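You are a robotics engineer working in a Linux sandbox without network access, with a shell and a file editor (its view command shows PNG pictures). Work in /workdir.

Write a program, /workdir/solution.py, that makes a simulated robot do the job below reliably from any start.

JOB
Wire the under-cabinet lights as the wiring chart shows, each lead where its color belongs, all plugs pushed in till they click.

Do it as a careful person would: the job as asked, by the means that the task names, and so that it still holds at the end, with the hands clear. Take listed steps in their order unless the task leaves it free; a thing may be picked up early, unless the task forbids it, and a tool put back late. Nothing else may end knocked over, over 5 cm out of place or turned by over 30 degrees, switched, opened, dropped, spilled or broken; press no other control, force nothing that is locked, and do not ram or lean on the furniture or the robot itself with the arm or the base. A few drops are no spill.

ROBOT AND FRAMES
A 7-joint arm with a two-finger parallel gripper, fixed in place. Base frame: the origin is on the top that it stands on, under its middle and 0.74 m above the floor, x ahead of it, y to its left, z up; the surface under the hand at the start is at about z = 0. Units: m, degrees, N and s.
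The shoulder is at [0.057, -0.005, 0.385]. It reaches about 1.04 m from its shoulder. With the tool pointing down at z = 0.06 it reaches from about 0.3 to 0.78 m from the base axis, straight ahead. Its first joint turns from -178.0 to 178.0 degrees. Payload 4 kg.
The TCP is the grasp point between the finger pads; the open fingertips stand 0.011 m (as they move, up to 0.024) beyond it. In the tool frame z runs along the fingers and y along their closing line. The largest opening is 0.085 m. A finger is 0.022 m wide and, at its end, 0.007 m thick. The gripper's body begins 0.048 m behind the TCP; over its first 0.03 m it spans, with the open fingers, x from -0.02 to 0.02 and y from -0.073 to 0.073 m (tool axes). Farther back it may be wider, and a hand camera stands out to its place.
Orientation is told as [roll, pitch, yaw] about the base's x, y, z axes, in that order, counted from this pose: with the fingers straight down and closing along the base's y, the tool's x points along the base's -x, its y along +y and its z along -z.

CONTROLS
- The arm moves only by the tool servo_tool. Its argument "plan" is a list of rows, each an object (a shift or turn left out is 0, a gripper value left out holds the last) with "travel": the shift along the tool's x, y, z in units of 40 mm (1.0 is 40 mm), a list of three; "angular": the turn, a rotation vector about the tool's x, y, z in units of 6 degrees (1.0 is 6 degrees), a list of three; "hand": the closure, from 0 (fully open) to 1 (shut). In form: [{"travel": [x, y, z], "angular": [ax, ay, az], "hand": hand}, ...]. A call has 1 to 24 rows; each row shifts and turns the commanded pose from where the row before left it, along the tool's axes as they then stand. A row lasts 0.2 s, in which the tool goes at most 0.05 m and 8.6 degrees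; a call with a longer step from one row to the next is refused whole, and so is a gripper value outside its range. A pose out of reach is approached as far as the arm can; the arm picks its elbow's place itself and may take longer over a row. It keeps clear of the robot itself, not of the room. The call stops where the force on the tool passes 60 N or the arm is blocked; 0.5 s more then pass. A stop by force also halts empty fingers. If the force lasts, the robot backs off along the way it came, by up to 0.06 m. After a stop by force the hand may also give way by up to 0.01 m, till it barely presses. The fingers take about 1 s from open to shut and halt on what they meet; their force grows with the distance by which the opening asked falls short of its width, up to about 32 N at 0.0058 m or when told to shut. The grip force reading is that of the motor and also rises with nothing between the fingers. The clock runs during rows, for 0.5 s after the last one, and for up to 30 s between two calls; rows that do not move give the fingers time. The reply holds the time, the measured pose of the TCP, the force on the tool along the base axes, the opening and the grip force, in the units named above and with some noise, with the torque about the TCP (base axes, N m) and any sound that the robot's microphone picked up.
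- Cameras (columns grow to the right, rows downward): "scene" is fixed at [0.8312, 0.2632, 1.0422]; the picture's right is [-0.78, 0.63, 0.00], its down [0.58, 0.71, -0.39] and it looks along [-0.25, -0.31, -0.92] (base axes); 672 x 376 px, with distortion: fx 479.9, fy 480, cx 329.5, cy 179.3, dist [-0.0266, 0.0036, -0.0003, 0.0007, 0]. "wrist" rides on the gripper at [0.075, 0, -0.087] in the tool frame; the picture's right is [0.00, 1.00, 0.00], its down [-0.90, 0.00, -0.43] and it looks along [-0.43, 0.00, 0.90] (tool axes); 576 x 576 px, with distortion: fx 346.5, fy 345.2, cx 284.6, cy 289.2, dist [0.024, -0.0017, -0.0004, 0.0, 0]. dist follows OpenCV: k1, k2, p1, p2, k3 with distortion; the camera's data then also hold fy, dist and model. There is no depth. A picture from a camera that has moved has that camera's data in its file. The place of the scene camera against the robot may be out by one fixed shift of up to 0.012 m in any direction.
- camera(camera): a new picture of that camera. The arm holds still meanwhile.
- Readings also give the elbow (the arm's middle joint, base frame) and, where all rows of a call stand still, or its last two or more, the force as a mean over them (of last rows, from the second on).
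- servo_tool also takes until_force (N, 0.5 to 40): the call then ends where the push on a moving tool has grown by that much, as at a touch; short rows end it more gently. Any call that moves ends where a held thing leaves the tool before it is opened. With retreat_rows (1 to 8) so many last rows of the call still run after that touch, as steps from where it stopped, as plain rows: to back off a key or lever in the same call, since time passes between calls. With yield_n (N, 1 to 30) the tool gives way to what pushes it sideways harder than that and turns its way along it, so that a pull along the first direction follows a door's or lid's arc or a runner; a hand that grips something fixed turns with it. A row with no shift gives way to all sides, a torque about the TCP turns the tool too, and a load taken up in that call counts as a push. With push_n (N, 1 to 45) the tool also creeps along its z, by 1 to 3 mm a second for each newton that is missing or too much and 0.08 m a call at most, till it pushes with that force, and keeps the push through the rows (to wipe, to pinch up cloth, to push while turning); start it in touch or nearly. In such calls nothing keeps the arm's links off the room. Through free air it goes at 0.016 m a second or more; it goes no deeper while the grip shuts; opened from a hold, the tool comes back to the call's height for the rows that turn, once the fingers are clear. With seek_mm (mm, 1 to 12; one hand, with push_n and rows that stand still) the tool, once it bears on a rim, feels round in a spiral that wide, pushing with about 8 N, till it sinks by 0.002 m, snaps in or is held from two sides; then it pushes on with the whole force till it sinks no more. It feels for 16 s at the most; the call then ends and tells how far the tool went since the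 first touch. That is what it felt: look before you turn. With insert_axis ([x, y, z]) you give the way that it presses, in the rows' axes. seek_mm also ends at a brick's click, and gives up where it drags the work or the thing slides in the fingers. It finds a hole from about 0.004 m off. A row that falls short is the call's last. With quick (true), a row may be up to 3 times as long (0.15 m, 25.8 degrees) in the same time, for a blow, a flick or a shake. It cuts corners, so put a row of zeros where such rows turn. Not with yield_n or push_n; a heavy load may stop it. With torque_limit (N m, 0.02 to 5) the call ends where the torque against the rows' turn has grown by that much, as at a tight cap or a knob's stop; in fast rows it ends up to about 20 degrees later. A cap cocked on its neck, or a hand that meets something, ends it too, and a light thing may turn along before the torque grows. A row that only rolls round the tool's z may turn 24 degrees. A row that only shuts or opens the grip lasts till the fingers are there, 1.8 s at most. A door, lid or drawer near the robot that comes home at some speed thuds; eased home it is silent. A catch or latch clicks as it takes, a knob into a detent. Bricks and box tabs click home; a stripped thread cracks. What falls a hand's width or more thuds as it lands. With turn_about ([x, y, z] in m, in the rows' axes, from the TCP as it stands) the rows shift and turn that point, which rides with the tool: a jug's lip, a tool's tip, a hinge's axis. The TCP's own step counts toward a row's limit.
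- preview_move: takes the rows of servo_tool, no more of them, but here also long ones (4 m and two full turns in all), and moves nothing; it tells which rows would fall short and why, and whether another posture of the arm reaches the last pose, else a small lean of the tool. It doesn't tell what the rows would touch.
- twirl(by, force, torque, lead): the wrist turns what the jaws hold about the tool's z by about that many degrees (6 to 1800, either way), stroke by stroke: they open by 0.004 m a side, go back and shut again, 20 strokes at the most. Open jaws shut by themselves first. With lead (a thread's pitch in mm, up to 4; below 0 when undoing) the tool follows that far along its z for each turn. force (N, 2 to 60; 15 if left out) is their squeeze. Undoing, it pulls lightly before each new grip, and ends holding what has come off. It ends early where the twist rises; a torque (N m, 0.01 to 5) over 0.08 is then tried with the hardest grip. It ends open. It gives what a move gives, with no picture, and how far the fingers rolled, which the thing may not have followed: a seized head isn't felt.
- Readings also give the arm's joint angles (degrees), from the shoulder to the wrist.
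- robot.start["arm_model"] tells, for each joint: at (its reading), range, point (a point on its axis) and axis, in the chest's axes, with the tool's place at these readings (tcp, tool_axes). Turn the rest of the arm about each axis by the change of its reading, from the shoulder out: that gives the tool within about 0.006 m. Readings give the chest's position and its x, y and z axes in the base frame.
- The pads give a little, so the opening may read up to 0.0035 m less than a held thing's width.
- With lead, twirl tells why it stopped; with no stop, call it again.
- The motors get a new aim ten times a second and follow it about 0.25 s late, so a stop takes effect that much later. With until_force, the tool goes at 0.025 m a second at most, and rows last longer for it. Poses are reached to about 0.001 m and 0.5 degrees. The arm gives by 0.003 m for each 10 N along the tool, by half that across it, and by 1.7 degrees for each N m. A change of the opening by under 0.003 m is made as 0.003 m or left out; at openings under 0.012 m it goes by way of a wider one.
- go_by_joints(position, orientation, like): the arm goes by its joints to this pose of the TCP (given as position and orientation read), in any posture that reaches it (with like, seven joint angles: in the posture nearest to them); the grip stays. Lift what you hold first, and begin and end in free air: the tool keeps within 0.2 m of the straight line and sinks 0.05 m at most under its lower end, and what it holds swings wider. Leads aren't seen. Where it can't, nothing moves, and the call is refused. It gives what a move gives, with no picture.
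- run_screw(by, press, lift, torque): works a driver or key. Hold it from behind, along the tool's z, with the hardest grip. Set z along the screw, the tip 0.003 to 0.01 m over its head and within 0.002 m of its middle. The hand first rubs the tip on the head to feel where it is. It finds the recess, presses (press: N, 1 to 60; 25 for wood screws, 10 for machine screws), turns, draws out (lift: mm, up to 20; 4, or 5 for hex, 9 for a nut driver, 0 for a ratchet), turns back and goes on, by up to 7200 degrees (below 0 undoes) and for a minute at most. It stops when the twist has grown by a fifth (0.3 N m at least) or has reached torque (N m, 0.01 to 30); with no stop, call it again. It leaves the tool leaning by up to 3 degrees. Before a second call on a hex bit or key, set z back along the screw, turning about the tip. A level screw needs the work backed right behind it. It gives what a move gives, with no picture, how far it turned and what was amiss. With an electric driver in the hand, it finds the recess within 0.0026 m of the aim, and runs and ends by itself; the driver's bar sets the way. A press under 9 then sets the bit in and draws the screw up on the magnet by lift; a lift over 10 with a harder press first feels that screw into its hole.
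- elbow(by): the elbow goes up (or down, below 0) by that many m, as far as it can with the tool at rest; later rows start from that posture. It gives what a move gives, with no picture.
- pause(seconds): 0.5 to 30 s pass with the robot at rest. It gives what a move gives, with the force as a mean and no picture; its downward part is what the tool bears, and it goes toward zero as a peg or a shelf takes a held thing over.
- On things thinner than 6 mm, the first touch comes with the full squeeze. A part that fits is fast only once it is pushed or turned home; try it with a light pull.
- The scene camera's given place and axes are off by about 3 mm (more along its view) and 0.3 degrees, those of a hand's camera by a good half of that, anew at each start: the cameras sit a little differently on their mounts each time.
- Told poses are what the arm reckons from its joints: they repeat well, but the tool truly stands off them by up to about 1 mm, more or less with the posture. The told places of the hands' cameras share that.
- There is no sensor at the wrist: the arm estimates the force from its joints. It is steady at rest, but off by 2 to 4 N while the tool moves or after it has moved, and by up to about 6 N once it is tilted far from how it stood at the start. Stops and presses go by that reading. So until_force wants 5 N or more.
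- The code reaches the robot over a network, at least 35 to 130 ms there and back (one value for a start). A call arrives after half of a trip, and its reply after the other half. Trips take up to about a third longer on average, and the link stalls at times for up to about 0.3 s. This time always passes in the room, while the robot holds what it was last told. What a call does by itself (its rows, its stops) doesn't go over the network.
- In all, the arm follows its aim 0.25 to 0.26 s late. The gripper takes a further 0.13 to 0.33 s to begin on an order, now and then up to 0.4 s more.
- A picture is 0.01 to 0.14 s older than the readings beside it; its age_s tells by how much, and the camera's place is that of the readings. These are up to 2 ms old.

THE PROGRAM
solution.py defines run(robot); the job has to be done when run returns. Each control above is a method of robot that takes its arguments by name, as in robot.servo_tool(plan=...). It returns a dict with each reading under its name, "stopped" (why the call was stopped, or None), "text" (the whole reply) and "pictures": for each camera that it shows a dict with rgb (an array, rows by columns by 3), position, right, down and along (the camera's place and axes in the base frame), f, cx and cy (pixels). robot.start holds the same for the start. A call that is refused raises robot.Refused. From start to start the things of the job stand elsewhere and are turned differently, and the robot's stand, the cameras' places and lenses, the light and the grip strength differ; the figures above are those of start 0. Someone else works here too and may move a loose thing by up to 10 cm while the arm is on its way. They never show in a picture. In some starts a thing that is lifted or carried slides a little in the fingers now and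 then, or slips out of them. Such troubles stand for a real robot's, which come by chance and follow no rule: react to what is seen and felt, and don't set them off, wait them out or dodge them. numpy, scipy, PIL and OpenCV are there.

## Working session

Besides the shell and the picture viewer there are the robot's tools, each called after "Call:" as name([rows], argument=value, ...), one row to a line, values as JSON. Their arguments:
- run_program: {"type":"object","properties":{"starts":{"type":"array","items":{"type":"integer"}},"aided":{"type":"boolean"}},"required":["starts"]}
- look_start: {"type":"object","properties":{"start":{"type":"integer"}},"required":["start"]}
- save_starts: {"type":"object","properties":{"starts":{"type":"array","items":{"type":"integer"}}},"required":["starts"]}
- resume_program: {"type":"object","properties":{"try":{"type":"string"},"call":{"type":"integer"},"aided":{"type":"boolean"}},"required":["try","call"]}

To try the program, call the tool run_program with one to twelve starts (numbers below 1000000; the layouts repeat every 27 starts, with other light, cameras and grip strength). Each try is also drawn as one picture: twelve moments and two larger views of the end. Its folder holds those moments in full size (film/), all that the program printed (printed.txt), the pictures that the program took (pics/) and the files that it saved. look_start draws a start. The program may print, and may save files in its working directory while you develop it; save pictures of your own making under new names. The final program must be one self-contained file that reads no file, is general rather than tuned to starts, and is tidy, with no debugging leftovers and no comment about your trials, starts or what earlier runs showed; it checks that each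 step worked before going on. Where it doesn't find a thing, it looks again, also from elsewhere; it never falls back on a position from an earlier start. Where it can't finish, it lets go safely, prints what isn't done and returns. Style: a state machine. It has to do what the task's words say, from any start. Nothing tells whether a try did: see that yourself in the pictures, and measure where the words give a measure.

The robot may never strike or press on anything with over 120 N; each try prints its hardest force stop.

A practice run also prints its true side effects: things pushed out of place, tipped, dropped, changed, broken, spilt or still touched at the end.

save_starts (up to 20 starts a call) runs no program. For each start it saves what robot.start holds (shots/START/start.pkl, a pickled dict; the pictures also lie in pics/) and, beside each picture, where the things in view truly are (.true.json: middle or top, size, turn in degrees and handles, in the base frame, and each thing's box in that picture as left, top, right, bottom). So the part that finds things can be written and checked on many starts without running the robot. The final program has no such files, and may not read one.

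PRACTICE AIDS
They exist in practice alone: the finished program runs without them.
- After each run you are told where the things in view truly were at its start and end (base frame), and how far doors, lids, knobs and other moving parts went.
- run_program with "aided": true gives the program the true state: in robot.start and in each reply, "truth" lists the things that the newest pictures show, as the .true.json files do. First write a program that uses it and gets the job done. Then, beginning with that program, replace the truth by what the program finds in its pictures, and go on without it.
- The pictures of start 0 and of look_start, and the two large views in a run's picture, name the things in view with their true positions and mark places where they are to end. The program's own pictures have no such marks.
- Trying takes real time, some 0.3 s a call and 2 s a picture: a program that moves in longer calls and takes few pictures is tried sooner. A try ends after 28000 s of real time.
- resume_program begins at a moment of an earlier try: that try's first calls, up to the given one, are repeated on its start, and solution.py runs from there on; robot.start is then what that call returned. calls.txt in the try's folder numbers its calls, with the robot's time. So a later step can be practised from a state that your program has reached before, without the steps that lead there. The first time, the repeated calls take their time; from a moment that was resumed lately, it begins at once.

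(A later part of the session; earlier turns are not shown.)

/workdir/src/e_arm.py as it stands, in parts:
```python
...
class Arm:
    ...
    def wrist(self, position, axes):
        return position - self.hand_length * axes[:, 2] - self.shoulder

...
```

View /workdir/runs/032_start232/film.png

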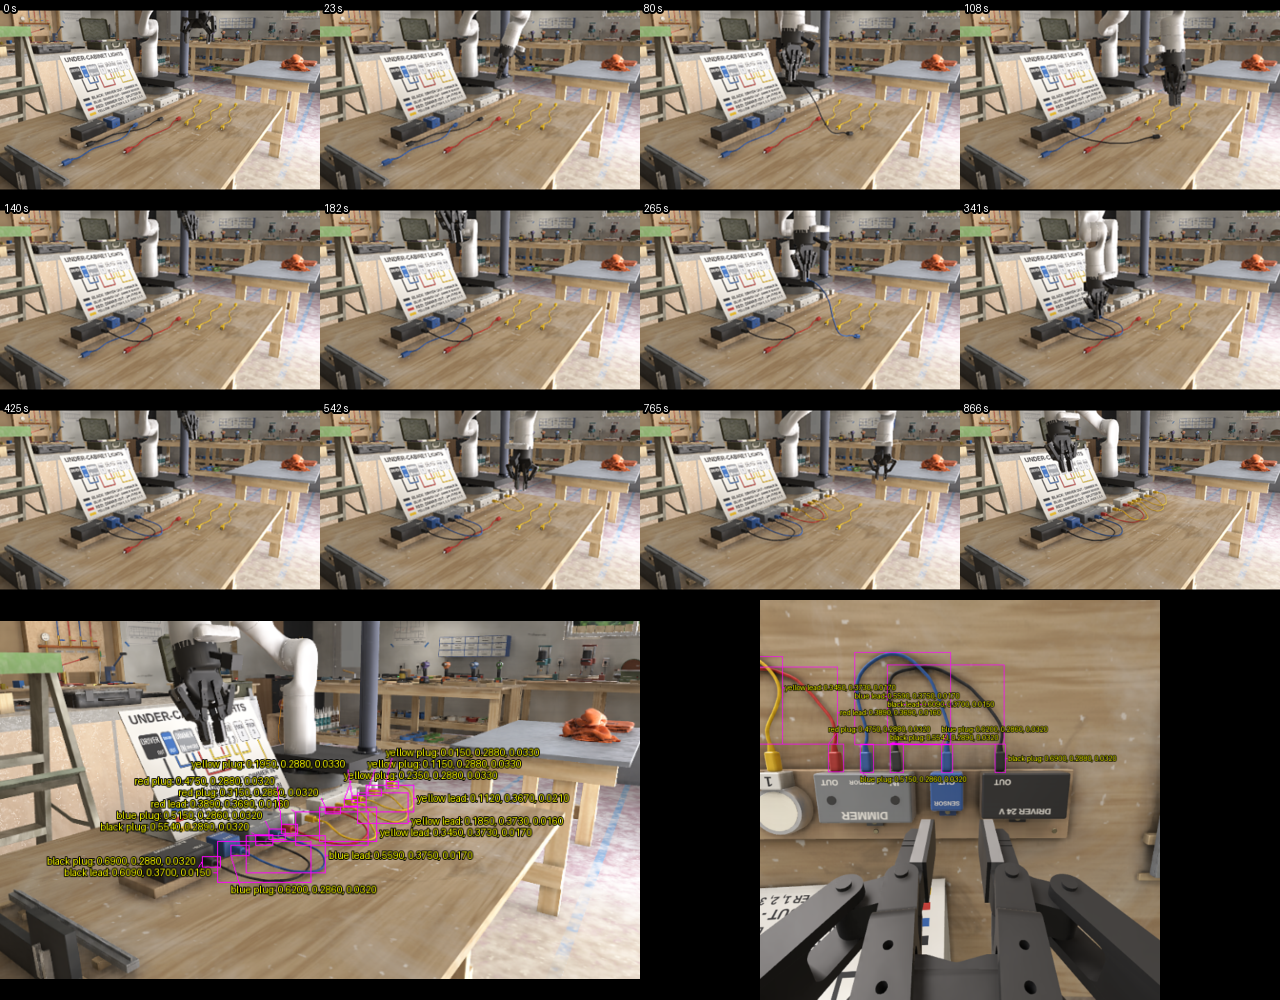

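```bash
cd /workdir && ls runs/032_start222/pics | tail -8 && cat > tmp/endv.py <<'E'
import sys,glob,json,cv2,numpy as np
runs=sys.argv[1:]
rows=[]
for r in runs:
    fs=sorted(glob.glob(f'runs/{r}/pics/*wrist.png'))[-4:]
    ims=[cv2.imread(f)[40:330] for f in fs]
    row=np.hstack(ims)
    cv2.putText(row,r,(5,22),0,0.8,(0,0,255),2)
    rows.append(row)
im=np.vstack(rows)
cv2.imwrite('tmp/a.png',cv2.resize(im,None,fx=0.8,fy=0.8,interpolation=cv2.INTER_AREA))
E
python tmp/endv.py 032_start22{2,3,4,5,6,7} && cp tmp/a.png tmp/end1.png && python tmp/endv.py 032_start2{28,29,30,31,32,33} && cp tmp/a.png tmp/end2.png
```

```text
319_wrist.json
319_wrist.png
321_wrist.json
321_wrist.png
324_wrist.json
324_wrist.png
326_wrist.json
326_wrist.png
```

View /workdir/tmp/end1.png

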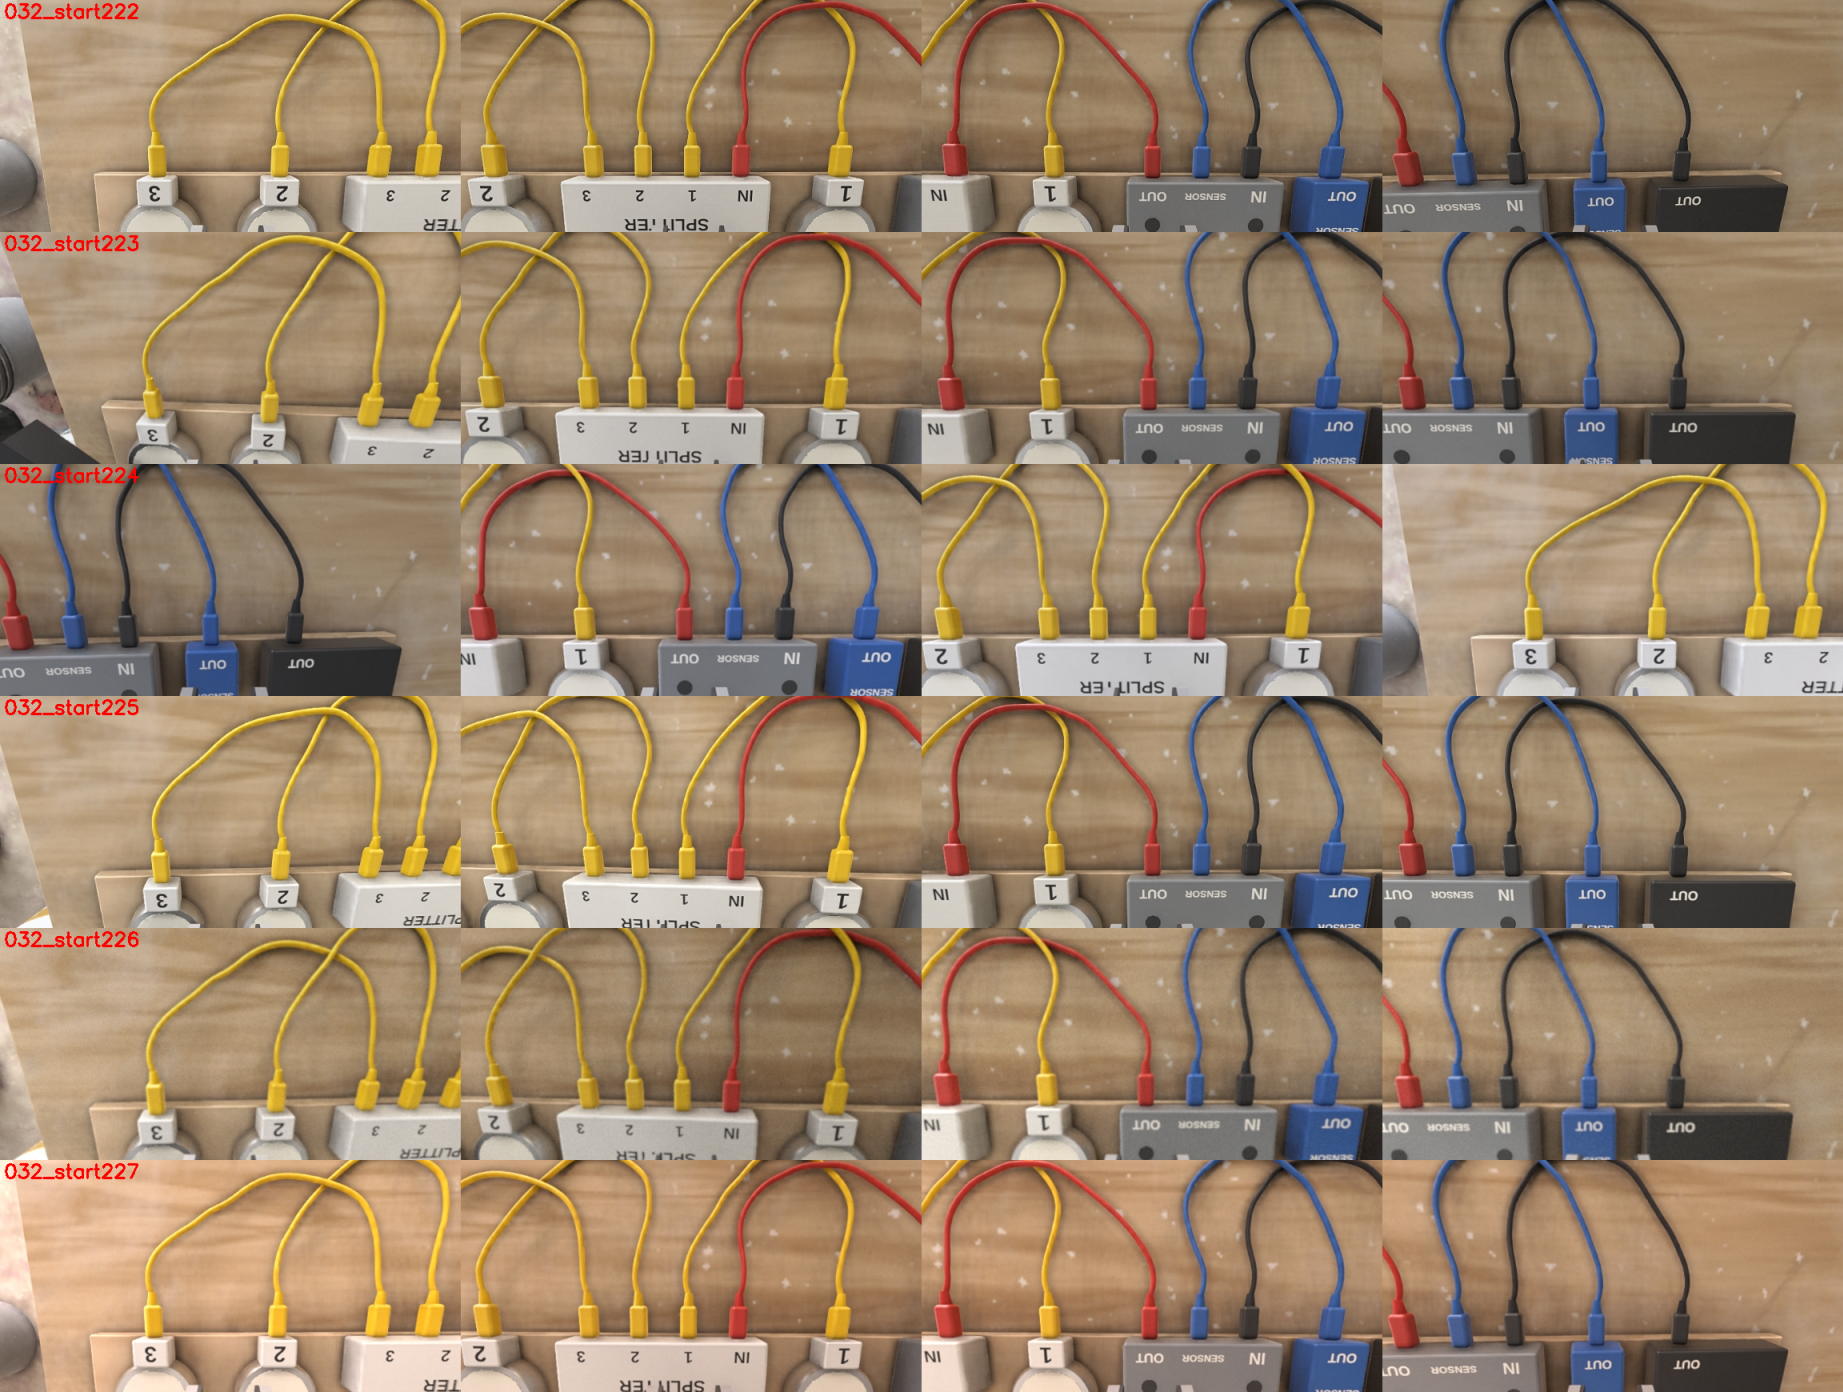

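View /workdir/tmp/end2.png

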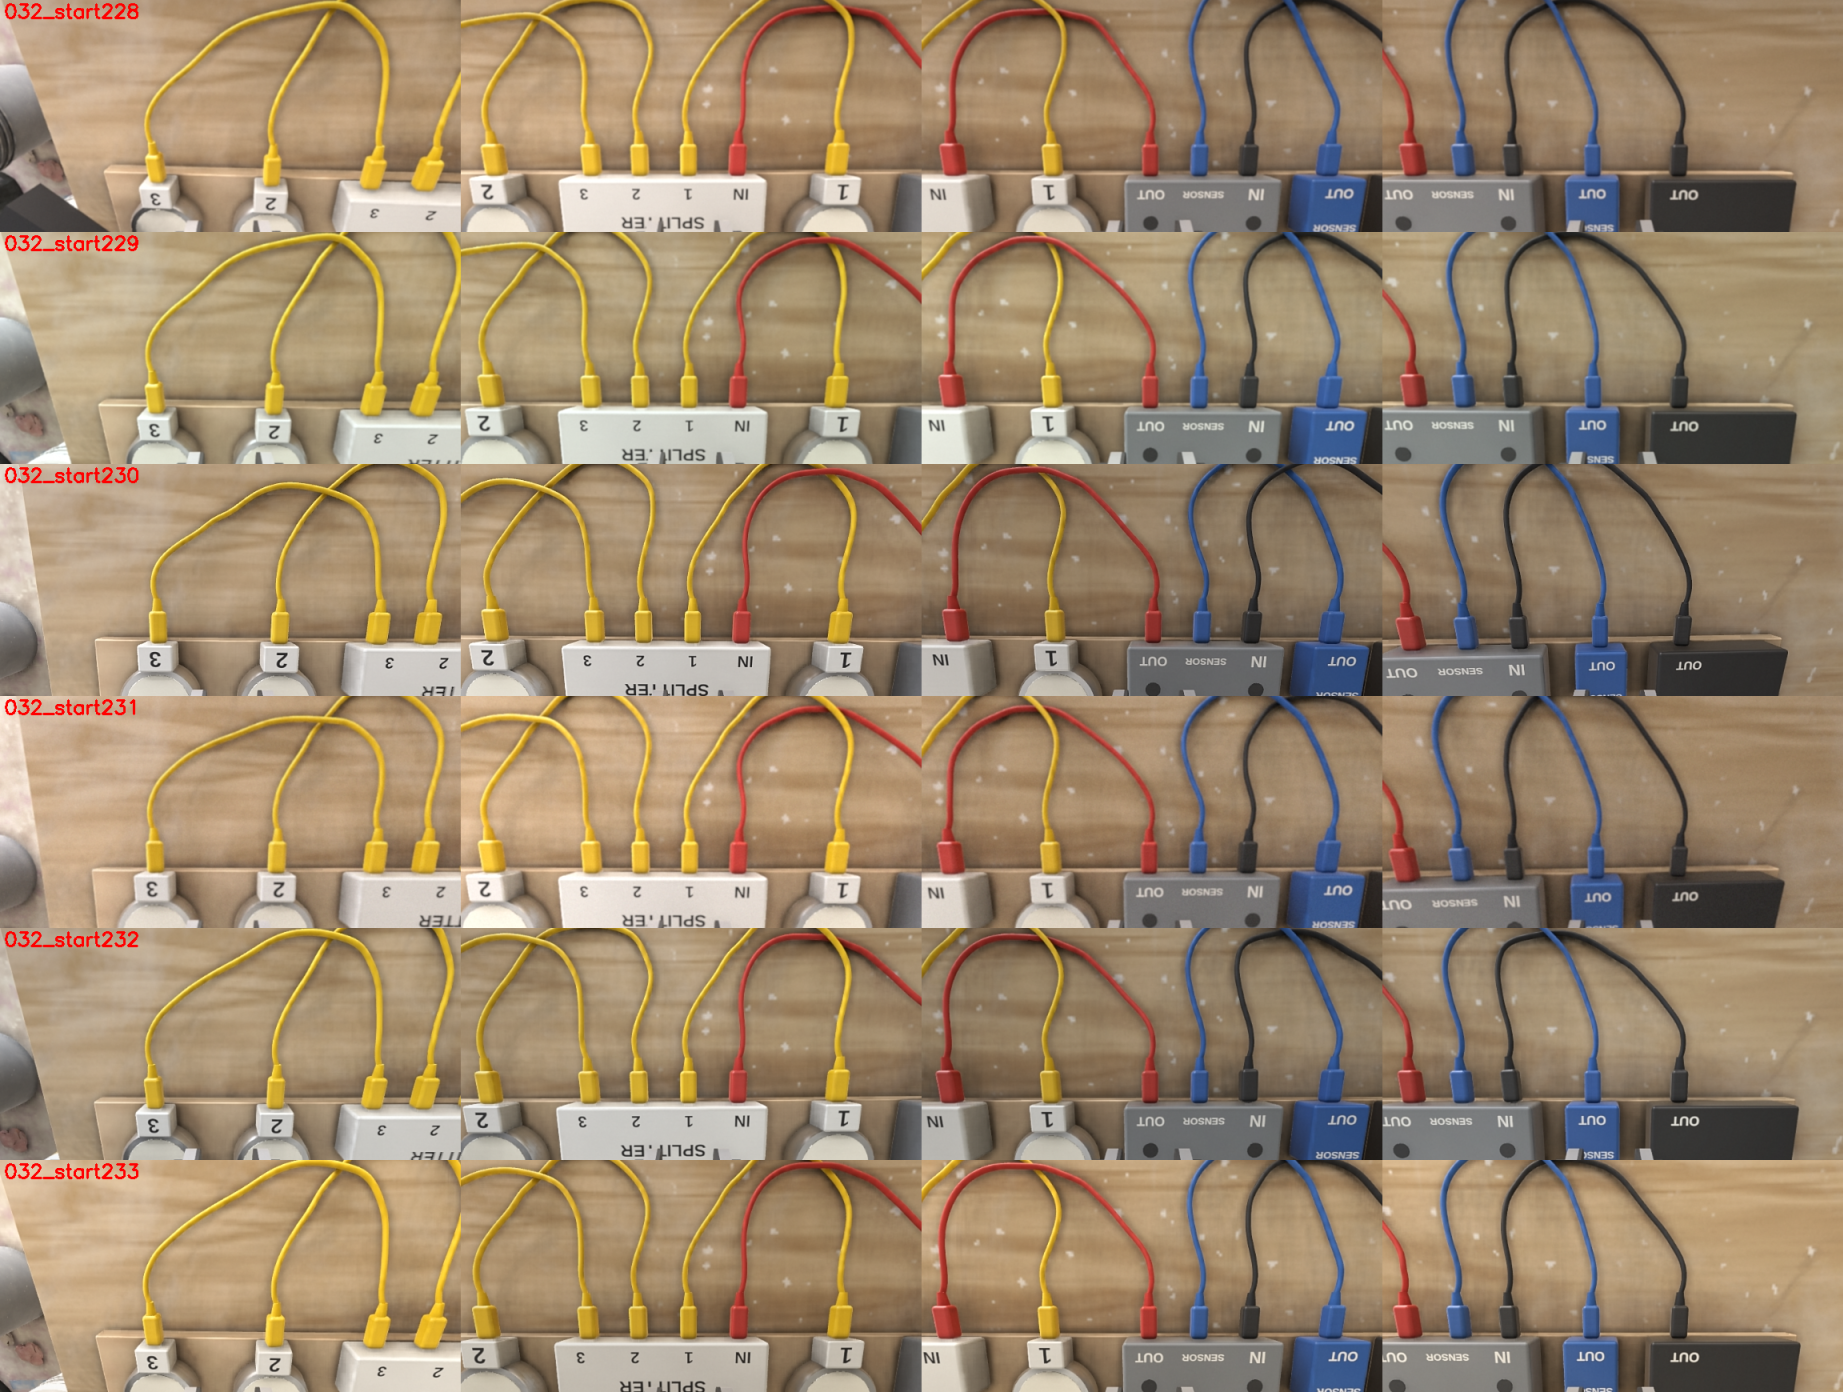

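```bash
cd /workdir && cut -d' ' -f4- runs/032_start*/calls.txt | sort | uniq -c | sort -rn | head; cat tmp/dev.py | head -80; python - <<'E'
print([(s,s%27) for s in (234,240,242,5021,17320,40007,88123,123456,345678,567890,777001,999331)])
E
```

```text
   2480 servo_tool
    837 camera
    481 go_by_joints


# ======== DEV HARNESS
import pickle, time, traceback
np.set_printoptions(precision=4,suppress=True,linewidth=200)
_LOG=[]; _PICS=[]
def log(*a): _LOG.append(' '.join(str(x) for x in a))
class _Proxy:
    def __init__(s,r): s._r=r; s.start=r.start; s.Refused=r.Refused; s.n=0
    def __getattr__(s,k):
        f=getattr(s._r,k)
        def g(**kw):
            try: r=f(**kw)
            except s.Refused as e: log('    refused',k,str(e)[:200]); raise
            s.n+=1
            if k=='camera':
                _PICS.append(r['pictures'][kw['camera']]); log('    pic',len(_PICS)-1,'call',s.n,list(r) if len(_PICS)==1 else '')
            else:
                log('    call',s.n,k,len(kw.get('plan',[])),{a:b for a,b in kw.items() if a in('until_force','seek_mm')},'t',r['t'],'pos',r['position'],'F',r['wrist_force'],'op',r['opening'],'j',[round(x) for x in r['joint angles']],r.get('heard',''),(r['stopped'] or '')[:150])
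            return r
        return g
def _desc(w):
    o=''
    if w.end is not None:
        p=w.end.plug; o+=f' {p.colour} {np.round(w.board.to_local(p.centre)*1000,1)} yaw {wrap(p.yaw-w.board.yaw):.0f} rise {np.degrees(np.arcsin(p.axis[2])):.0f} sc {p.score*100:.0f} -> {w.socket}'
    return o
def _plain(v):
    if isinstance(v,dict): return {k:_plain(x) for k,x in v.items()}
    if hasattr(v,'__dataclass_fields__'): return {k:_plain(x) for k,x in vars(v).items() if k!='room'}
    return v
def _wrap(name):
    f=getattr(Wiring,name)
    def g(self):
        t=time.process_time(); log('>',name)
        if name in('lift','carry','insert'): self.arm.picture(); _HAND.append((name,len(_PICS)-1,_plain(self.hold),self.link[0],self.arm.opening))
        try: r=f(self)
        except (Blocked,self.robot.Refused) as e: log('!',name,repr(e)[:200]); raise
        o=''
        if name=='calibrate': o=f'{np.round(self.mount*1000,1)}'
        if name in('choose_second_end','inspect') or name=='choose' and r!=self.choose_second_end: o=_desc(self)
        if name=='choose_second_end' and self.end: o+=f' bend {self.end.bend:.0f} off {None if self.spot is None else np.round((self.board.to_local(self.end.plug.centre)-self.board.to_local(self.spot))[:2]*1000)}'
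        if name=='lay': o=f'{self.socket} spot {np.round(self.board.to_local(self.spot)[:2]*1000)}'
        if name in('inspect','tow') and self.grasp: o+=f' cost {self.grasp.cost:.2f} op {self.grasp.opening*1000:.0f} low {lowest(self.grasp.pose,self.grasp.opening)*1000:.1f} at {np.round(self.board.to_local(self.grasp.pose[0])[:2]*1000)}'
        if name in('take','align') and self.hold: o=f'{np.round(self.hold.centre*1000,1)} {self.hold.lean:.1f} op {self.arm.opening*1000:.1f}'
        if name=='check': o=str([None if a is None else round(float(a)*1000,1) for a in _GAPS]); _GAPS.clear()
        nxt=getattr(r,'__name__',None); _FLOW.append(name+'>'+str(nxt))
        log('<',name,o,'=>',nxt,f'cpu {time.process_time()-t:.1f}')
        _STATES.append((name,self.robot.n,len(_PICS),pickle.dumps({k:_plain(v) for k,v in vars(self).items() if k in('board','mount','seated','end','socket','hold','grasp','spot','link')})))
        return r
    g.__name__=name; setattr(Wiring,name,g)
_FLOW=[]; _HAND=[]; _GAPS=[]; _protrusion=protrusion
def protrusion(look,plug):
    _GAPS.append(_protrusion(look,plug)); return _GAPS[-1]
_STATES=[]
for _n in 'find_board confirm_board calibrate take_survey choose choose_second_end inspect take lift lay carry insert seek level release withdraw unplug tow put_down check finish recover reseat'.split():
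    if hasattr(Wiring,_n): _wrap(_n)
def run(robot):
    w=Wiring(_Proxy(robot))
    try: (globals().get('experiment') or Wiring.run)(w)
    except Exception: log(traceback.format_exc()); print(traceback.format_exc()[-600:])
    print('seated',len(w.seated),'calls',w.robot.n,'t',w.arm.reading['t'],'mishaps',w.mishaps,'seeks',sum('seek_mm' in l for l in _LOG),'refused',sum('refused' in l for l in _LOG),'pops',sum(' pop' in l for l in _LOG),{k:v for k,v in Counter(_FLOW).items() if k not in 'find_board>confirm_board confirm_board>calibrate calibrate>take_survey take_survey>choose choose>inspect choose>choose_second_end choose_second_end>inspect inspect>take take>carry take>lift lift>lay lay>insert carry>insert insert>release release>take_survey take_survey>check check>finish finish>None tow>take_survey'.split()})
    open('log.txt','w').write('\n'.join(_LOG)+'\n')
    pickle.dump(dict(pics=_PICS,states=_STATES,hand=_HAND),open('dev.pkl','wb'))
[(234, 18), (240, 24), (242, 26), (5021, 26), (17320, 13), (40007, 20), (88123, 22), (123456, 12), (345678, 24), (567890, 26), (777001, 22), (999331, 7)]
```

Call:
run_program(starts=[234,240,242,5021,17320,40007,88123,123456,345678,567890,777001,999331], aided=false)

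```text
start 234: the program ran to its end; ended at 674 s after 289 calls; force stops 0; side effects: none; picture: runs/033_start234/film.png
truly, at the start (base frame, m): black lead middle [0.55, -0.105, 0.003]; black plug middle [0.684, -0.205, 0.007], turned -151.0 degrees; black plug middle [0.417, -0.004, 0.007], turned -158.0 degrees; blue lead middle [0.638, -0.093, 0.003]; blue plug middle [0.76, -0.21, 0.007], turned -173.0 degrees; blue plug middle [0.517, 0.025, 0.007], turned 178.0 degrees; red lead middle [0.667, -0.053, 0.003]; red plug middle [0.794, -0.16, 0.007], turned -160.0 degrees; red plug middle [0.539, 0.054, 0.007], turned -150.0 degrees; yellow lead middle [0.234, 0.221, 0.003]; yellow plug middle [0.368, 0.122, 0.007], turned 75.0 degrees; yellow plug middle [0.1, 0.321, 0.007], turned 73.0 degrees; yellow lead middle [0.358, 0.298, 0.003]; yellow plug middle [0.479, 0.183, 0.007], turned 70.0 degrees; yellow plug middle [0.237, 0.413, 0.007], turned 66.0 degrees; yellow lead middle [0.482, 0.283, 0.003]
truly, at the end (base frame, m): black lead middle [0.627, -0.1, 0.015]; black plug middle [0.621, -0.213, 0.032], turned -52.0 degrees; black plug middle [0.526, -0.118, 0.032], turned -136.0 degrees; blue lead middle [0.59, -0.059, 0.017]; blue plug middle [0.57, -0.165, 0.032], turned -85.0 degrees; blue plug middle [0.496, -0.091, 0.032], turned 54.0 degrees; red lead middle [0.466, 0.058, 0.02]; red plug middle [0.356, 0.052, 0.033], turned 117.0 degrees; red plug middle [0.469, -0.061, 0.032], turned -157.0 degrees; yellow lead middle [0.436, 0.092, 0.016]; yellow plug middle [0.328, 0.08, 0.032], turned 134.0 degrees; yellow plug middle [0.413, -0.005, 0.032], turned -172.0 degrees; yellow lead middle [0.267, 0.252, 0.019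]; yellow plug middle [0.144, 0.264, 0.033], turned 28.0 degrees; yellow plug middle [0.271, 0.137, 0.033], turned -149.0 degrees; yellow lead middle [0.324, 0.204, 0.017]

start 240: the program ran to its end; ended at 711 s after 307 calls; force stops 0; side effects: none; picture: runs/033_start240/film.png
truly, at the start (base frame, m): black lead middle [0.311, 0.234, 0.003]; black plug middle [0.32, 0.068, 0.007], turned 160.0 degrees; black plug middle [0.303, 0.401, 0.007], turned 152.0 degrees; blue lead middle [0.368, 0.202, 0.003]; blue plug middle [0.377, 0.033, 0.007], turned 144.0 degrees; blue plug middle [0.358, 0.371, 0.007], turned 135.0 degrees; red lead middle [0.462, 0.212, 0.003]; red plug middle [0.494, 0.049, 0.007], turned 161.0 degrees; red plug middle [0.43, 0.376, 0.007], turned 171.0 degrees; yellow lead middle [0.297, 0.665, 0.003]; yellow plug middle [0.307, 0.499, 0.007], turned 25.0 degrees; yellow plug middle [0.286, 0.832, 0.007], turned 23.0 degrees; yellow lead middle [0.36, 0.656, 0.003]; yellow plug middle [0.36, 0.49, 0.007], turned 24.0 degrees; yellow plug middle [0.362, 0.823, 0.007], turned 19.0 degrees; yellow lead middle [0.55, 0.533, 0.003]
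truly, at the end (base frame, m): black lead middle [0.372, 0.185, 0.016]; black plug middle [0.289, 0.245, 0.033], turned -69.0 degrees; black plug middle [0.288, 0.11, 0.032], turned 90.0 degrees; blue lead middle [0.375, 0.241, 0.016]; blue plug middle [0.286, 0.18, 0.032], turned 18.0 degrees; blue plug middle [0.286, 0.285, 0.032], turned -24.0 degrees; red lead middle [0.37, 0.412, 0.019]; red plug middle [0.288, 0.325, 0.032], turned 102.0 degrees; red plug middle [0.288, 0.485, 0.032], turned -167.0 degrees; yellow lead middle [0.374, 0.616, 0.015]; yellow plug middle [0.288, 0.685, 0.032], turned 88.0 degrees; yellow plug middle [0.288, 0.565, 0.032], turned -16.0 degrees; yellow lead middle [0.373, 0.455, 0.016]; yellow plug middle [0.288, 0.525, 0.032], turned 41.0 degrees; yellow plug middle [0.288, 0.405, 0.032], turned -163.0 degrees; yellow lead middle [0.366, 0.69, 0.016]

start 242: the program ran to its end; ended at 674 s after 298 calls; force stops 0; side effects: none; picture: runs/033_start242/film.png
truly, at the start (base frame, m): black lead middle [0.636, 0.334, 0.004]; black plug middle [0.802, 0.341, 0.007], turned -153.0 degrees; black plug middle [0.475, 0.306, 0.007], turned -155.0 degrees; blue lead middle [0.567, 0.351, 0.004]; blue plug middle [0.733, 0.37, 0.007], turned -168.0 degrees; blue plug middle [0.4, 0.339, 0.007], turned 161.0 degrees; red lead middle [0.642, 0.419, 0.003]; red plug middle [0.808, 0.398, 0.007], turned -128.0 degrees; red plug middle [0.477, 0.44, 0.007], turned -117.0 degrees; yellow lead middle [0.239, 0.369, 0.003]; yellow plug middle [0.405, 0.385, 0.007], turned 115.0 degrees; yellow plug middle [0.073, 0.353, 0.007], turned 141.0 degrees; yellow lead middle [0.167, 0.361, 0.004]; yellow plug middle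 [0.33, 0.331, 0.007], turned 81.0 degrees; yellow plug middle [-0.001, 0.371, 0.007], turned 71.0 degrees; yellow lead middle [0.28, 0.563, 0.003]
truly, at the end (base frame, m): black lead middle [0.628, 0.372, 0.022]; black plug middle [0.555, 0.288, 0.033], turned 1.0 degrees; black plug middle [0.69, 0.288, 0.032], turned -170.0 degrees; blue lead middle [0.558, 0.374, 0.016]; blue plug middle [0.515, 0.286, 0.032], turned 11.0 degrees; blue plug middle [0.62, 0.286, 0.032], turned -172.0 degrees; red lead middle [0.389, 0.369, 0.016]; red plug middle [0.315, 0.288, 0.033], turned 92.0 degrees; red plug middle [0.475, 0.288, 0.032], turned -105.0 degrees; yellow lead middle [0.111, 0.367, 0.021]; yellow plug middle [0.195, 0.288, 0.033], turned 82.0 degrees; yellow plug middle [0.015, 0.288, 0.033], turned -88.0 degrees; yellow lead middle [0.182, 0.374, 0.016]; yellow plug middle [0.235, 0.288, 0.032], turned 71.0 degrees; yellow plug middle [0.115, 0.288, 0.033], turned -84.0 degrees; yellow lead middle [0.345, 0.373, 0.017]

start 5021: the program ran to its end; ended at 712 s after 314 calls; force stops 0; side effects: none; picture: runs/033_start5021/film.png
truly, at the start (base frame, m): black lead middle [0.636, 0.334, 0.004]; black plug middle [0.802, 0.341, 0.007], turned -153.0 degrees; black plug middle [0.475, 0.306, 0.007], turned -155.0 degrees; blue lead middle [0.567, 0.351, 0.004]; blue plug middle [0.733, 0.37, 0.007], turned -168.0 degrees; blue plug middle [0.4, 0.339, 0.007], turned 161.0 degrees; red lead middle [0.642, 0.419, 0.003]; red plug middle [0.808, 0.398, 0.007], turned -128.0 degrees; red plug middle [0.477, 0.44, 0.007], turned -117.0 degrees; yellow lead middle [0.239, 0.369, 0.003]; yellow plug middle [0.405, 0.385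, 0.007], turned 115.0 degrees; yellow plug middle [0.073, 0.353, 0.007], turned 141.0 degrees; yellow lead middle [0.167, 0.361, 0.004]; yellow plug middle [0.33, 0.331, 0.007], turned 81.0 degrees; yellow plug middle [-0.001, 0.371, 0.007], turned 71.0 degrees; yellow lead middle [0.28, 0.563, 0.003]
truly, at the end (base frame, m): black lead middle [0.615, 0.372, 0.018]; black plug middle [0.69, 0.288, 0.032], turned 11.0 degrees; black plug middle [0.555, 0.288, 0.033], turned -105.0 degrees; blue lead middle [0.558, 0.374, 0.016]; blue plug middle [0.515, 0.286, 0.032], turned 30.0 degrees; blue plug middle [0.62, 0.286, 0.032], turned -177.0 degrees; red lead middle [0.389, 0.369, 0.015]; red plug middle [0.315, 0.288, 0.033], turned 90.0 degrees; red plug middle [0.475, 0.288, 0.032], turned 171.0 degrees; yellow lead middle [0.112, 0.366, 0.02]; yellow plug middle [0.195, 0.288, 0.032], turned -72.0 degrees; yellow plug middle [0.015, 0.288, 0.033], turned -93.0 degrees; yellow lead middle [0.183, 0.374, 0.015]; yellow plug middle [0.235, 0.288, 0.032], turned -65.0 degrees; yellow plug middle [0.115, 0.288, 0.032], turned -88.0 degrees; yellow lead middle [0.345, 0.374, 0.017]

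start 17320: the program ran to its end; ended at 784 s after 332 calls; force stops 0; side effects: none; picture: runs/033_start17320/film.png
truly, at the start (base frame, m): black lead middle [0.706, -0.245, 0.003]; black plug middle [0.84, -0.344, 0.007], turned -150.0 degrees; black plug middle [0.572, -0.145, 0.007], turned -157.0 degrees; blue lead middle [0.644, -0.052, 0.003]; blue plug middle [0.722, -0.202, 0.007], turned 159.0 degrees; blue plug middle [0.566, 0.098, 0.007], turned -83.0 degrees; red lead middle [0.732, -0.064, 0.003]; red plug middle [0.818, -0.207, 0.007], turned -179.0 degrees; red plug middle [0.646, 0.079, 0.007], turned -168.0 degrees; yellow lead middle [0.489, 0.118, 0.005]; yellow plug middle [0.635, 0.036, 0.008], turned 155.0 degrees; yellow plug middle [0.352, 0.212, 0.007], turned 82.0 degrees; yellow lead middle [0.356, 0.092, 0.003]; yellow plug middle [0.494, -0.001, 0.007], turned 78.0 degrees; yellow plug middle [0.218, 0.185, 0.007], turned 81.0 degrees; yellow lead middle [0.576, 0.221, 0.003]
truly, at the end (base frame, m): black lead middle [0.697, -0.171, 0.016]; black plug middle [0.596, -0.188, 0.033], turned -24.0 degrees; black plug middle [0.692, -0.284, 0.032], turned -142.0 degrees; blue lead middle [0.662, -0.131, 0.017]; blue plug middle [0.566, -0.162, 0.032], turned -72.0 degrees; blue plug middle [0.641, -0.236, 0.032], turned -165.0 degrees; red lead middle [0.535, -0.013, 0.018]; red plug middle [0.54, -0.132, 0.033], turned 40.0 degrees; red plug middle [0.427, -0.019, 0.033], turned -139.0 degrees; yellow lead middle [0.338, 0.18, 0.021]; yellow plug middle [0.215, 0.193, 0.033], turned 32.0 degrees; yellow plug middle [0.342, 0.066, 0.032], turned -136.0 degrees; yellow lead middle [0.508, 0.021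, 0.017]; yellow plug middle [0.483, -0.075, 0.032], turned 32.0 degrees; yellow plug middle [0.398, 0.01, 0.033], turned -175.0 degrees; yellow lead middle [0.394, 0.134, 0.017]

start 40007: the program ran to its end; ended at 767 s after 332 calls; force stops 0; side effects: none; picture: runs/033_start40007/film.png
truly, at the start (base frame, m): black lead middle [0.347, -0.081, 0.003]; black plug middle [0.239, -0.208, 0.007], turned 116.0 degrees; black plug middle [0.455, 0.046, 0.007], turned 109.0 degrees; blue lead middle [0.387, -0.158, 0.003]; blue plug middle [0.262, -0.271, 0.007], turned 93.0 degrees; blue plug middle [0.513, -0.044, 0.007], turned 84.0 degrees; red lead middle [0.401, -0.217, 0.003]; red plug middle [0.289, -0.34, 0.007], turned 107.0 degrees; red plug middle [0.513, -0.093, 0.007], turned 118.0 degrees; yellow lead middle [0.713, 0.097, 0.003]; yellow plug middle [0.57, 0.012, 0.007], turned -37.0 degrees; yellow plug middle [0.856, 0.183, 0.007], turned -40.0 degrees; yellow lead middle [0.673, 0.251, 0.003]; yellow plug middle [0.551, 0.138, 0.007], turned -23.0 degrees; yellow plug middle [0.796, 0.365, 0.007], turned -28.0 degrees; yellow lead middle [0.714, 0.174, 0.003]
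truly, at the end (base frame, m): black lead middle [0.394, -0.132, 0.017]; black plug middle [0.377, -0.031, 0.033], turned -104.0 degrees; black plug middle [0.282, -0.126, 0.033], turned 56.0 degrees; blue lead middle [0.436, -0.094, 0.016]; blue plug middle [0.33, -0.075, 0.032], turned -125.0 degrees; blue plug middle [0.404, -0.001, 0.032], turned -115.0 degrees; red lead middle [0.553, 0.029, 0.02]; red plug middle [0.434, 0.026, 0.032], turned 5.0 degrees; red plug middle [0.547, 0.139, 0.032], turned 167.0 degrees; yellow lead middle [0.587, 0.058, 0.016]; yellow plug middle [0.575, 0.167, 0.032], turned -34.0 degrees; yellow plug middle [0.49, 0.082, 0.032], turned 146.0 degrees; yellow lead middle [0.698, 0.17, 0.016]; yellow plug middle [0.688, 0.28, 0.032], turned -108.0 degrees; yellow plug middle [0.603, 0.195, 0.032], turned 155.0 degrees; yellow lead middle [0.747, 0.229, 0.017]

start 88123: the program ran to its end; ended at 660 s after 287 calls; force stops 0; side effects: none; picture: runs/033_start88123/film.png
truly, at the start (base frame, m): black lead middle [0.708, -0.236, 0.003]; black plug middle [0.831, -0.349, 0.007], turned -156.0 degrees; black plug middle [0.586, -0.123, 0.007], turned -163.0 degrees; blue lead middle [0.66, -0.15, 0.003]; blue plug middle [0.784, -0.265, 0.007], turned -173.0 degrees; blue plug middle [0.535, -0.036, 0.007], turned 177.0 degrees; red lead middle [0.766, -0.163, 0.003]; red plug middle [0.871, -0.293, 0.007], turned -171.0 degrees; red plug middle [0.661, -0.034, 0.007], turned -161.0 degrees; yellow lead middle [0.314, 0.127, 0.003]; yellow plug middle [0.413, -0.007, 0.007], turned 58.0 degrees; yellow plug middle [0.214, 0.261, 0.007], turned 56.0 degrees; yellow lead middle [0.476, 0.198,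 0.005]; yellow plug middle [0.592, 0.075, 0.007], turned -5.0 degrees; yellow plug middle [0.377, 0.33, 0.007], turned 128.0 degrees; yellow lead middle [0.569, 0.171, 0.003]
truly, at the end (base frame, m): black lead middle [0.698, -0.171, 0.016]; black plug middle [0.596, -0.188, 0.032], turned 45.0 degrees; black plug middle [0.692, -0.284, 0.032], turned 144.0 degrees; blue lead middle [0.661, -0.13, 0.018]; blue plug middle [0.641, -0.236, 0.032], turned 29.0 degrees; blue plug middle [0.566, -0.162, 0.032], turned 135.0 degrees; red lead middle [0.536, -0.014, 0.016]; red plug middle [0.54, -0.132, 0.032], turned 9.0 degrees; red plug middle [0.427, -0.019, 0.032], turned -169.0 degrees; yellow lead middle [0.394, 0.134, 0.016]; yellow plug middle [0.285, 0.123, 0.033], turned 125.0 degrees; yellow plug middle [0.37, 0.038, 0.032], turned -133.0 degrees; yellow lead middle [0.339, 0.181, 0.022]; yellow plug middle [0.342, 0.066, 0.032], turned 30.0 degrees; yellow plug middle [0.215, 0.193, 0.032], turned -154.0 degrees; yellow lead middle [0.508, 0.02, 0.018]

start 123456: the program ran to its end; ended at 858 s after 368 calls; force stops 0; side effects: none; picture: runs/033_start123456/film.png
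truly, at the start (base frame, m): black lead middle [0.656, -0.295, 0.003]; black plug middle [0.785, -0.401, 0.007], turned -153.0 degrees; black plug middle [0.527, -0.19, 0.007], turned -160.0 degrees; blue lead middle [0.665, -0.12, 0.003]; blue plug middle [0.81, -0.208, 0.007], turned -161.0 degrees; blue plug middle [0.521, -0.032, 0.007], turned -170.0 degrees; red lead middle [0.563, -0.14, 0.003]; red plug middle [0.715, -0.207, 0.007], turned -144.0 degrees; red plug middle [0.41, -0.073, 0.007], turned -133.0 degrees; yellow lead middle [0.305, 0.063, 0.003]; yellow plug middle [0.438, -0.039, 0.007], turned 74.0 degrees; yellow plug middle [0.173, 0.164, 0.007], turned 72.0 degrees; yellow lead middle [0.449, 0.159, 0.003]; yellow plug middle [0.564, 0.039, 0.007], turned 68.0 degrees; yellow plug middle [0.334, 0.28, 0.007], turned 63.0 degrees; yellow lead middle [0.372, 0.176, 0.003]
truly, at the end (base frame, m): black lead middle [0.663, -0.207, 0.016]; black plug middle [0.561, -0.223, 0.033], turned 32.0 degrees; black plug middle [0.657, -0.319, 0.032], turned 52.0 degrees; blue lead middle [0.626, -0.165, 0.018]; blue plug middle [0.605, -0.271, 0.032], turned -43.0 degrees; blue plug middle [0.531, -0.197, 0.032], turned 127.0 degrees; red lead middle [0.502, -0.05, 0.015]; red plug middle [0.504, -0.167, 0.032], turned -56.0 degrees; red plug middle [0.391, -0.054, 0.032], turned 179.0 degrees; yellow lead middle [0.359, 0.098, 0.015]; yellow plug middle [0.335, 0.002, 0.032], turned 92.0 degrees; yellow plug middle [0.25, 0.087, 0.032], turned -49.0 degrees; yellow lead middle [0.303, 0.144, 0.021]; yellow plug middle [0.179, 0.158, 0.033], turned 55.0 degrees; yellow plug middle [0.306, 0.031, 0.033], turned -119.0 degrees; yellow lead middle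 [0.473, -0.015, 0.017]

start 345678: the program ran to its end; ended at 713 s after 310 calls; force stops 0; side effects: none; picture: runs/033_start345678/film.png
truly, at the start (base frame, m): black lead middle [0.311, 0.234, 0.003]; black plug middle [0.32, 0.068, 0.007], turned 159.0 degrees; black plug middle [0.303, 0.401, 0.007], turned 152.0 degrees; blue lead middle [0.368, 0.202, 0.003]; blue plug middle [0.378, 0.033, 0.007], turned 144.0 degrees; blue plug middle [0.359, 0.37, 0.007], turned 135.0 degrees; red lead middle [0.462, 0.212, 0.003]; red plug middle [0.494, 0.048, 0.007], turned 161.0 degrees; red plug middle [0.431, 0.376, 0.007], turned 171.0 degrees; yellow lead middle [0.297, 0.665, 0.003]; yellow plug middle [0.307, 0.499, 0.007], turned 25.0 degrees; yellow plug middle [0.286, 0.832, 0.007], turned 23.0 degrees; yellow lead middle [0.361, 0.656, 0.003]; yellow plug middle [0.36, 0.489, 0.007], turned 24.0 degrees; yellow plug middle [0.362, 0.823, 0.007], turned 19.0 degrees; yellow lead middle [0.55, 0.533, 0.003]
truly, at the end (base frame, m): black lead middle [0.372, 0.185, 0.017]; black plug middle [0.289, 0.245, 0.033], turned -67.0 degrees; black plug middle [0.289, 0.11, 0.033], turned 101.0 degrees; blue lead middle [0.375, 0.241, 0.016]; blue plug middle [0.286, 0.18, 0.032], turned -13.0 degrees; blue plug middle [0.286, 0.285, 0.032], turned 147.0 degrees; red lead middle [0.37, 0.412, 0.019]; red plug middle [0.289, 0.325, 0.032], turned 10.0 degrees; red plug middle [0.289, 0.485, 0.032], turned -141.0 degrees; yellow lead middle [0.374, 0.616, 0.016]; yellow plug middle [0.289, 0.685, 0.032], turned 83.0 degrees; yellow plug middle [0.289, 0.565, 0.032], turned -147.0 degrees; yellow lead middle [0.374, 0.455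, 0.016]; yellow plug middle [0.288, 0.525, 0.032], turned 110.0 degrees; yellow plug middle [0.289, 0.405, 0.032], turned -176.0 degrees; yellow lead middle [0.366, 0.69, 0.017]

start 567890: the program ran to its end; ended at 759 s after 328 calls; force stops 0; side effects: none; picture: runs/033_start567890/film.png
truly, at the start (base frame, m): black lead middle [0.636, 0.334, 0.004]; black plug middle [0.802, 0.341, 0.007], turned -153.0 degrees; black plug middle [0.475, 0.306, 0.007], turned -155.0 degrees; blue lead middle [0.567, 0.351, 0.004]; blue plug middle [0.733, 0.37, 0.007], turned -168.0 degrees; blue plug middle [0.4, 0.339, 0.007], turned 161.0 degrees; red lead middle [0.642, 0.419, 0.003]; red plug middle [0.808, 0.398, 0.007], turned -128.0 degrees; red plug middle [0.477, 0.44, 0.007], turned -117.0 degrees; yellow lead middle [0.239, 0.369, 0.003]; yellow plug middle [0.405, 0.385, 0.007], turned 115.0 degrees; yellow plug middle [0.073, 0.353, 0.007], turned 141.0 degrees; yellow lead middle [0.167, 0.361, 0.004]; yellow plug middle [0.33, 0.331, 0.007], turned 81.0 degrees; yellow plug middle [-0.001, 0.371, 0.007], turned 71.0 degrees; yellow lead middle [0.28, 0.563, 0.003]
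truly, at the end (base frame, m): black lead middle [0.618, 0.372, 0.018]; black plug middle [0.555, 0.288, 0.032], turned 72.0 degrees; black plug middle [0.69, 0.288, 0.033], turned -156.0 degrees; blue lead middle [0.558, 0.374, 0.016]; blue plug middle [0.515, 0.286, 0.032], turned 11.0 degrees; blue plug middle [0.62, 0.286, 0.032], turned 141.0 degrees; red lead middle [0.39, 0.37, 0.018]; red plug middle [0.315, 0.288, 0.033], turned 92.0 degrees; red plug middle [0.475, 0.288, 0.032], turned -129.0 degrees; yellow lead middle [0.112, 0.367, 0.02]; yellow plug middle [0.195, 0.288, 0.032], turned 85.0 degrees; yellow plug middle [0.015, 0.288, 0.033], turned -84.0 degrees; yellow lead middle [0.182, 0.374, 0.016]; yellow plug middle [0.235, 0.289, 0.033], turned 100.0 degrees; yellow plug middle [0.115, 0.288, 0.033], turned -81.0 degrees; yellow lead middle [0.344, 0.374, 0.017]

start 777001: the program ran to its end; ended at 652 s after 287 calls; force stops 0; side effects: none; picture: runs/033_start777001/film.png
truly, at the start (base frame, m): black lead middle [0.708, -0.236, 0.003]; black plug middle [0.831, -0.349, 0.007], turned -156.0 degrees; black plug middle [0.586, -0.124, 0.007], turned -163.0 degrees; blue lead middle [0.66, -0.15, 0.003]; blue plug middle [0.784, -0.265, 0.007], turned -173.0 degrees; blue plug middle [0.535, -0.036, 0.007], turned 177.0 degrees; red lead middle [0.766, -0.163, 0.003]; red plug middle [0.871, -0.293, 0.007], turned -171.0 degrees; red plug middle [0.661, -0.034, 0.007], turned -161.0 degrees; yellow lead middle [0.314, 0.127, 0.003]; yellow plug middle [0.413, -0.007, 0.007], turned 58.0 degrees; yellow plug middle [0.215, 0.261, 0.007], turned 56.0 degrees; yellow lead middle [0.476, 0.197, 0.005];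 yellow plug middle [0.592, 0.075, 0.007], turned -5.0 degrees; yellow plug middle [0.377, 0.33, 0.007], turned 128.0 degrees; yellow lead middle [0.569, 0.171, 0.003]
truly, at the end (base frame, m): black lead middle [0.698, -0.172, 0.016]; black plug middle [0.596, -0.188, 0.032], turned 38.0 degrees; black plug middle [0.692, -0.284, 0.032], turned 147.0 degrees; blue lead middle [0.662, -0.131, 0.018]; blue plug middle [0.566, -0.162, 0.032], turned -33.0 degrees; blue plug middle [0.641, -0.236, 0.032], turned -156.0 degrees; red lead middle [0.536, -0.014, 0.015]; red plug middle [0.54, -0.132, 0.032], turned -75.0 degrees; red plug middle [0.427, -0.019, 0.032], turned -164.0 degrees; yellow lead middle [0.395, 0.133, 0.017]; yellow plug middle [0.285, 0.123, 0.033], turned 122.0 degrees; yellow plug middle [0.37, 0.038, 0.032], turned -146.0 degrees; yellow lead middle [0.339, 0.182, 0.02]; yellow plug middle [0.342, 0.066, 0.033], turned 42.0 degrees; yellow plug middle [0.215, 0.193, 0.033], turned -105.0 degrees; yellow lead middle [0.508, 0.02, 0.018]

start 999331: the program ran to its end; ended at 743 s after 319 calls; force stops 0; side effects: none; picture: runs/033_start999331/film.png
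truly, at the start (base frame, m): black lead middle [0.589, -0.185, 0.003]; black plug middle [0.714, -0.295, 0.007], turned -155.0 degrees; black plug middle [0.464, -0.075, 0.007], turned -162.0 degrees; blue lead middle [0.648, -0.115, 0.004]; blue plug middle [0.805, -0.166, 0.007], turned 173.0 degrees; blue plug middle [0.5, -0.037, 0.007], turned -159.0 degrees; red lead middle [0.699, -0.09, 0.003]; red plug middle [0.79, -0.229, 0.007], turned -142.0 degrees; red plug middle [0.609, 0.05, 0.007], turned -130.0 degrees; yellow lead middle [0.34, 0.043, 0.003]; yellow plug middle [0.433, -0.095, 0.007], turned 56.0 degrees; yellow plug middle [0.247, 0.181, 0.007], turned 53.0 degrees; yellow lead middle [0.434, 0.133, 0.003]; yellow plug middle [0.544, 0.008, 0.007], turned 65.0 degrees; yellow plug middle [0.324, 0.258, 0.007], turned 61.0 degrees; yellow lead middle [0.468, 0.223, 0.003]
truly, at the end (base frame, m): black lead middle [0.662, -0.207, 0.016]; black plug middle [0.561, -0.224, 0.032], turned 7.0 degrees; black plug middle [0.656, -0.319, 0.032], turned -155.0 degrees; blue lead middle [0.626, -0.166, 0.018]; blue plug middle [0.531, -0.197, 0.032], turned -9.0 degrees; blue plug middle [0.605, -0.271, 0.032], turned 106.0 degrees; red lead middle [0.501, -0.049, 0.018]; red plug middle [0.391, -0.054, 0.032], turned 71.0 degrees; red plug middle [0.504, -0.167, 0.032], turned -156.0 degrees; yellow lead middle [0.359, 0.098, 0.016]; yellow plug middle [0.25, 0.087, 0.033], turned 126.0 degrees; yellow plug middle [0.335, 0.002, 0.033], turned -123.0 degrees; yellow lead middle [0.473, -0.016, 0.016]; yellow plug middle [0.363, -0.026, 0.032], turned 126.0 degrees; yellow plug middle [0.448, -0.111, 0.032], turned 110.0 degrees; yellow lead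 middle [0.303, 0.145, 0.021]
```

```bash
cd /workdir && for d in runs/033_start*; do echo "$d printed: [$(cat $d/printed.txt)]"; done; python tmp/endv.py 033_start{234,240,242,5021,17320,40007} && cp tmp/a.png tmp/end1.png && python tmp/endv.py 033_start{88123,123456,345678,567890,777001,999331} && cp tmp/a.png tmp/end2.png; md5sum solution.py runs/033_start234/solution.py runs/032_start222/solution.py
```

```text
runs/033_start123456 printed: []
runs/033_start17320 printed: []
runs/033_start234 printed: []
runs/033_start240 printed: []
runs/033_start242 printed: []
runs/033_start345678 printed: []
runs/033_start40007 printed: []
runs/033_start5021 printed: []
runs/033_start567890 printed: []
runs/033_start777001 printed: []
runs/033_start88123 printed: []
runs/033_start999331 printed: []
41cc370b20609984aef0f7b1c038b06e  solution.py
41cc370b20609984aef0f7b1c038b06e  runs/033_start234/solution.py
41cc370b20609984aef0f7b1c038b06e  runs/032_start222/solution.py
```

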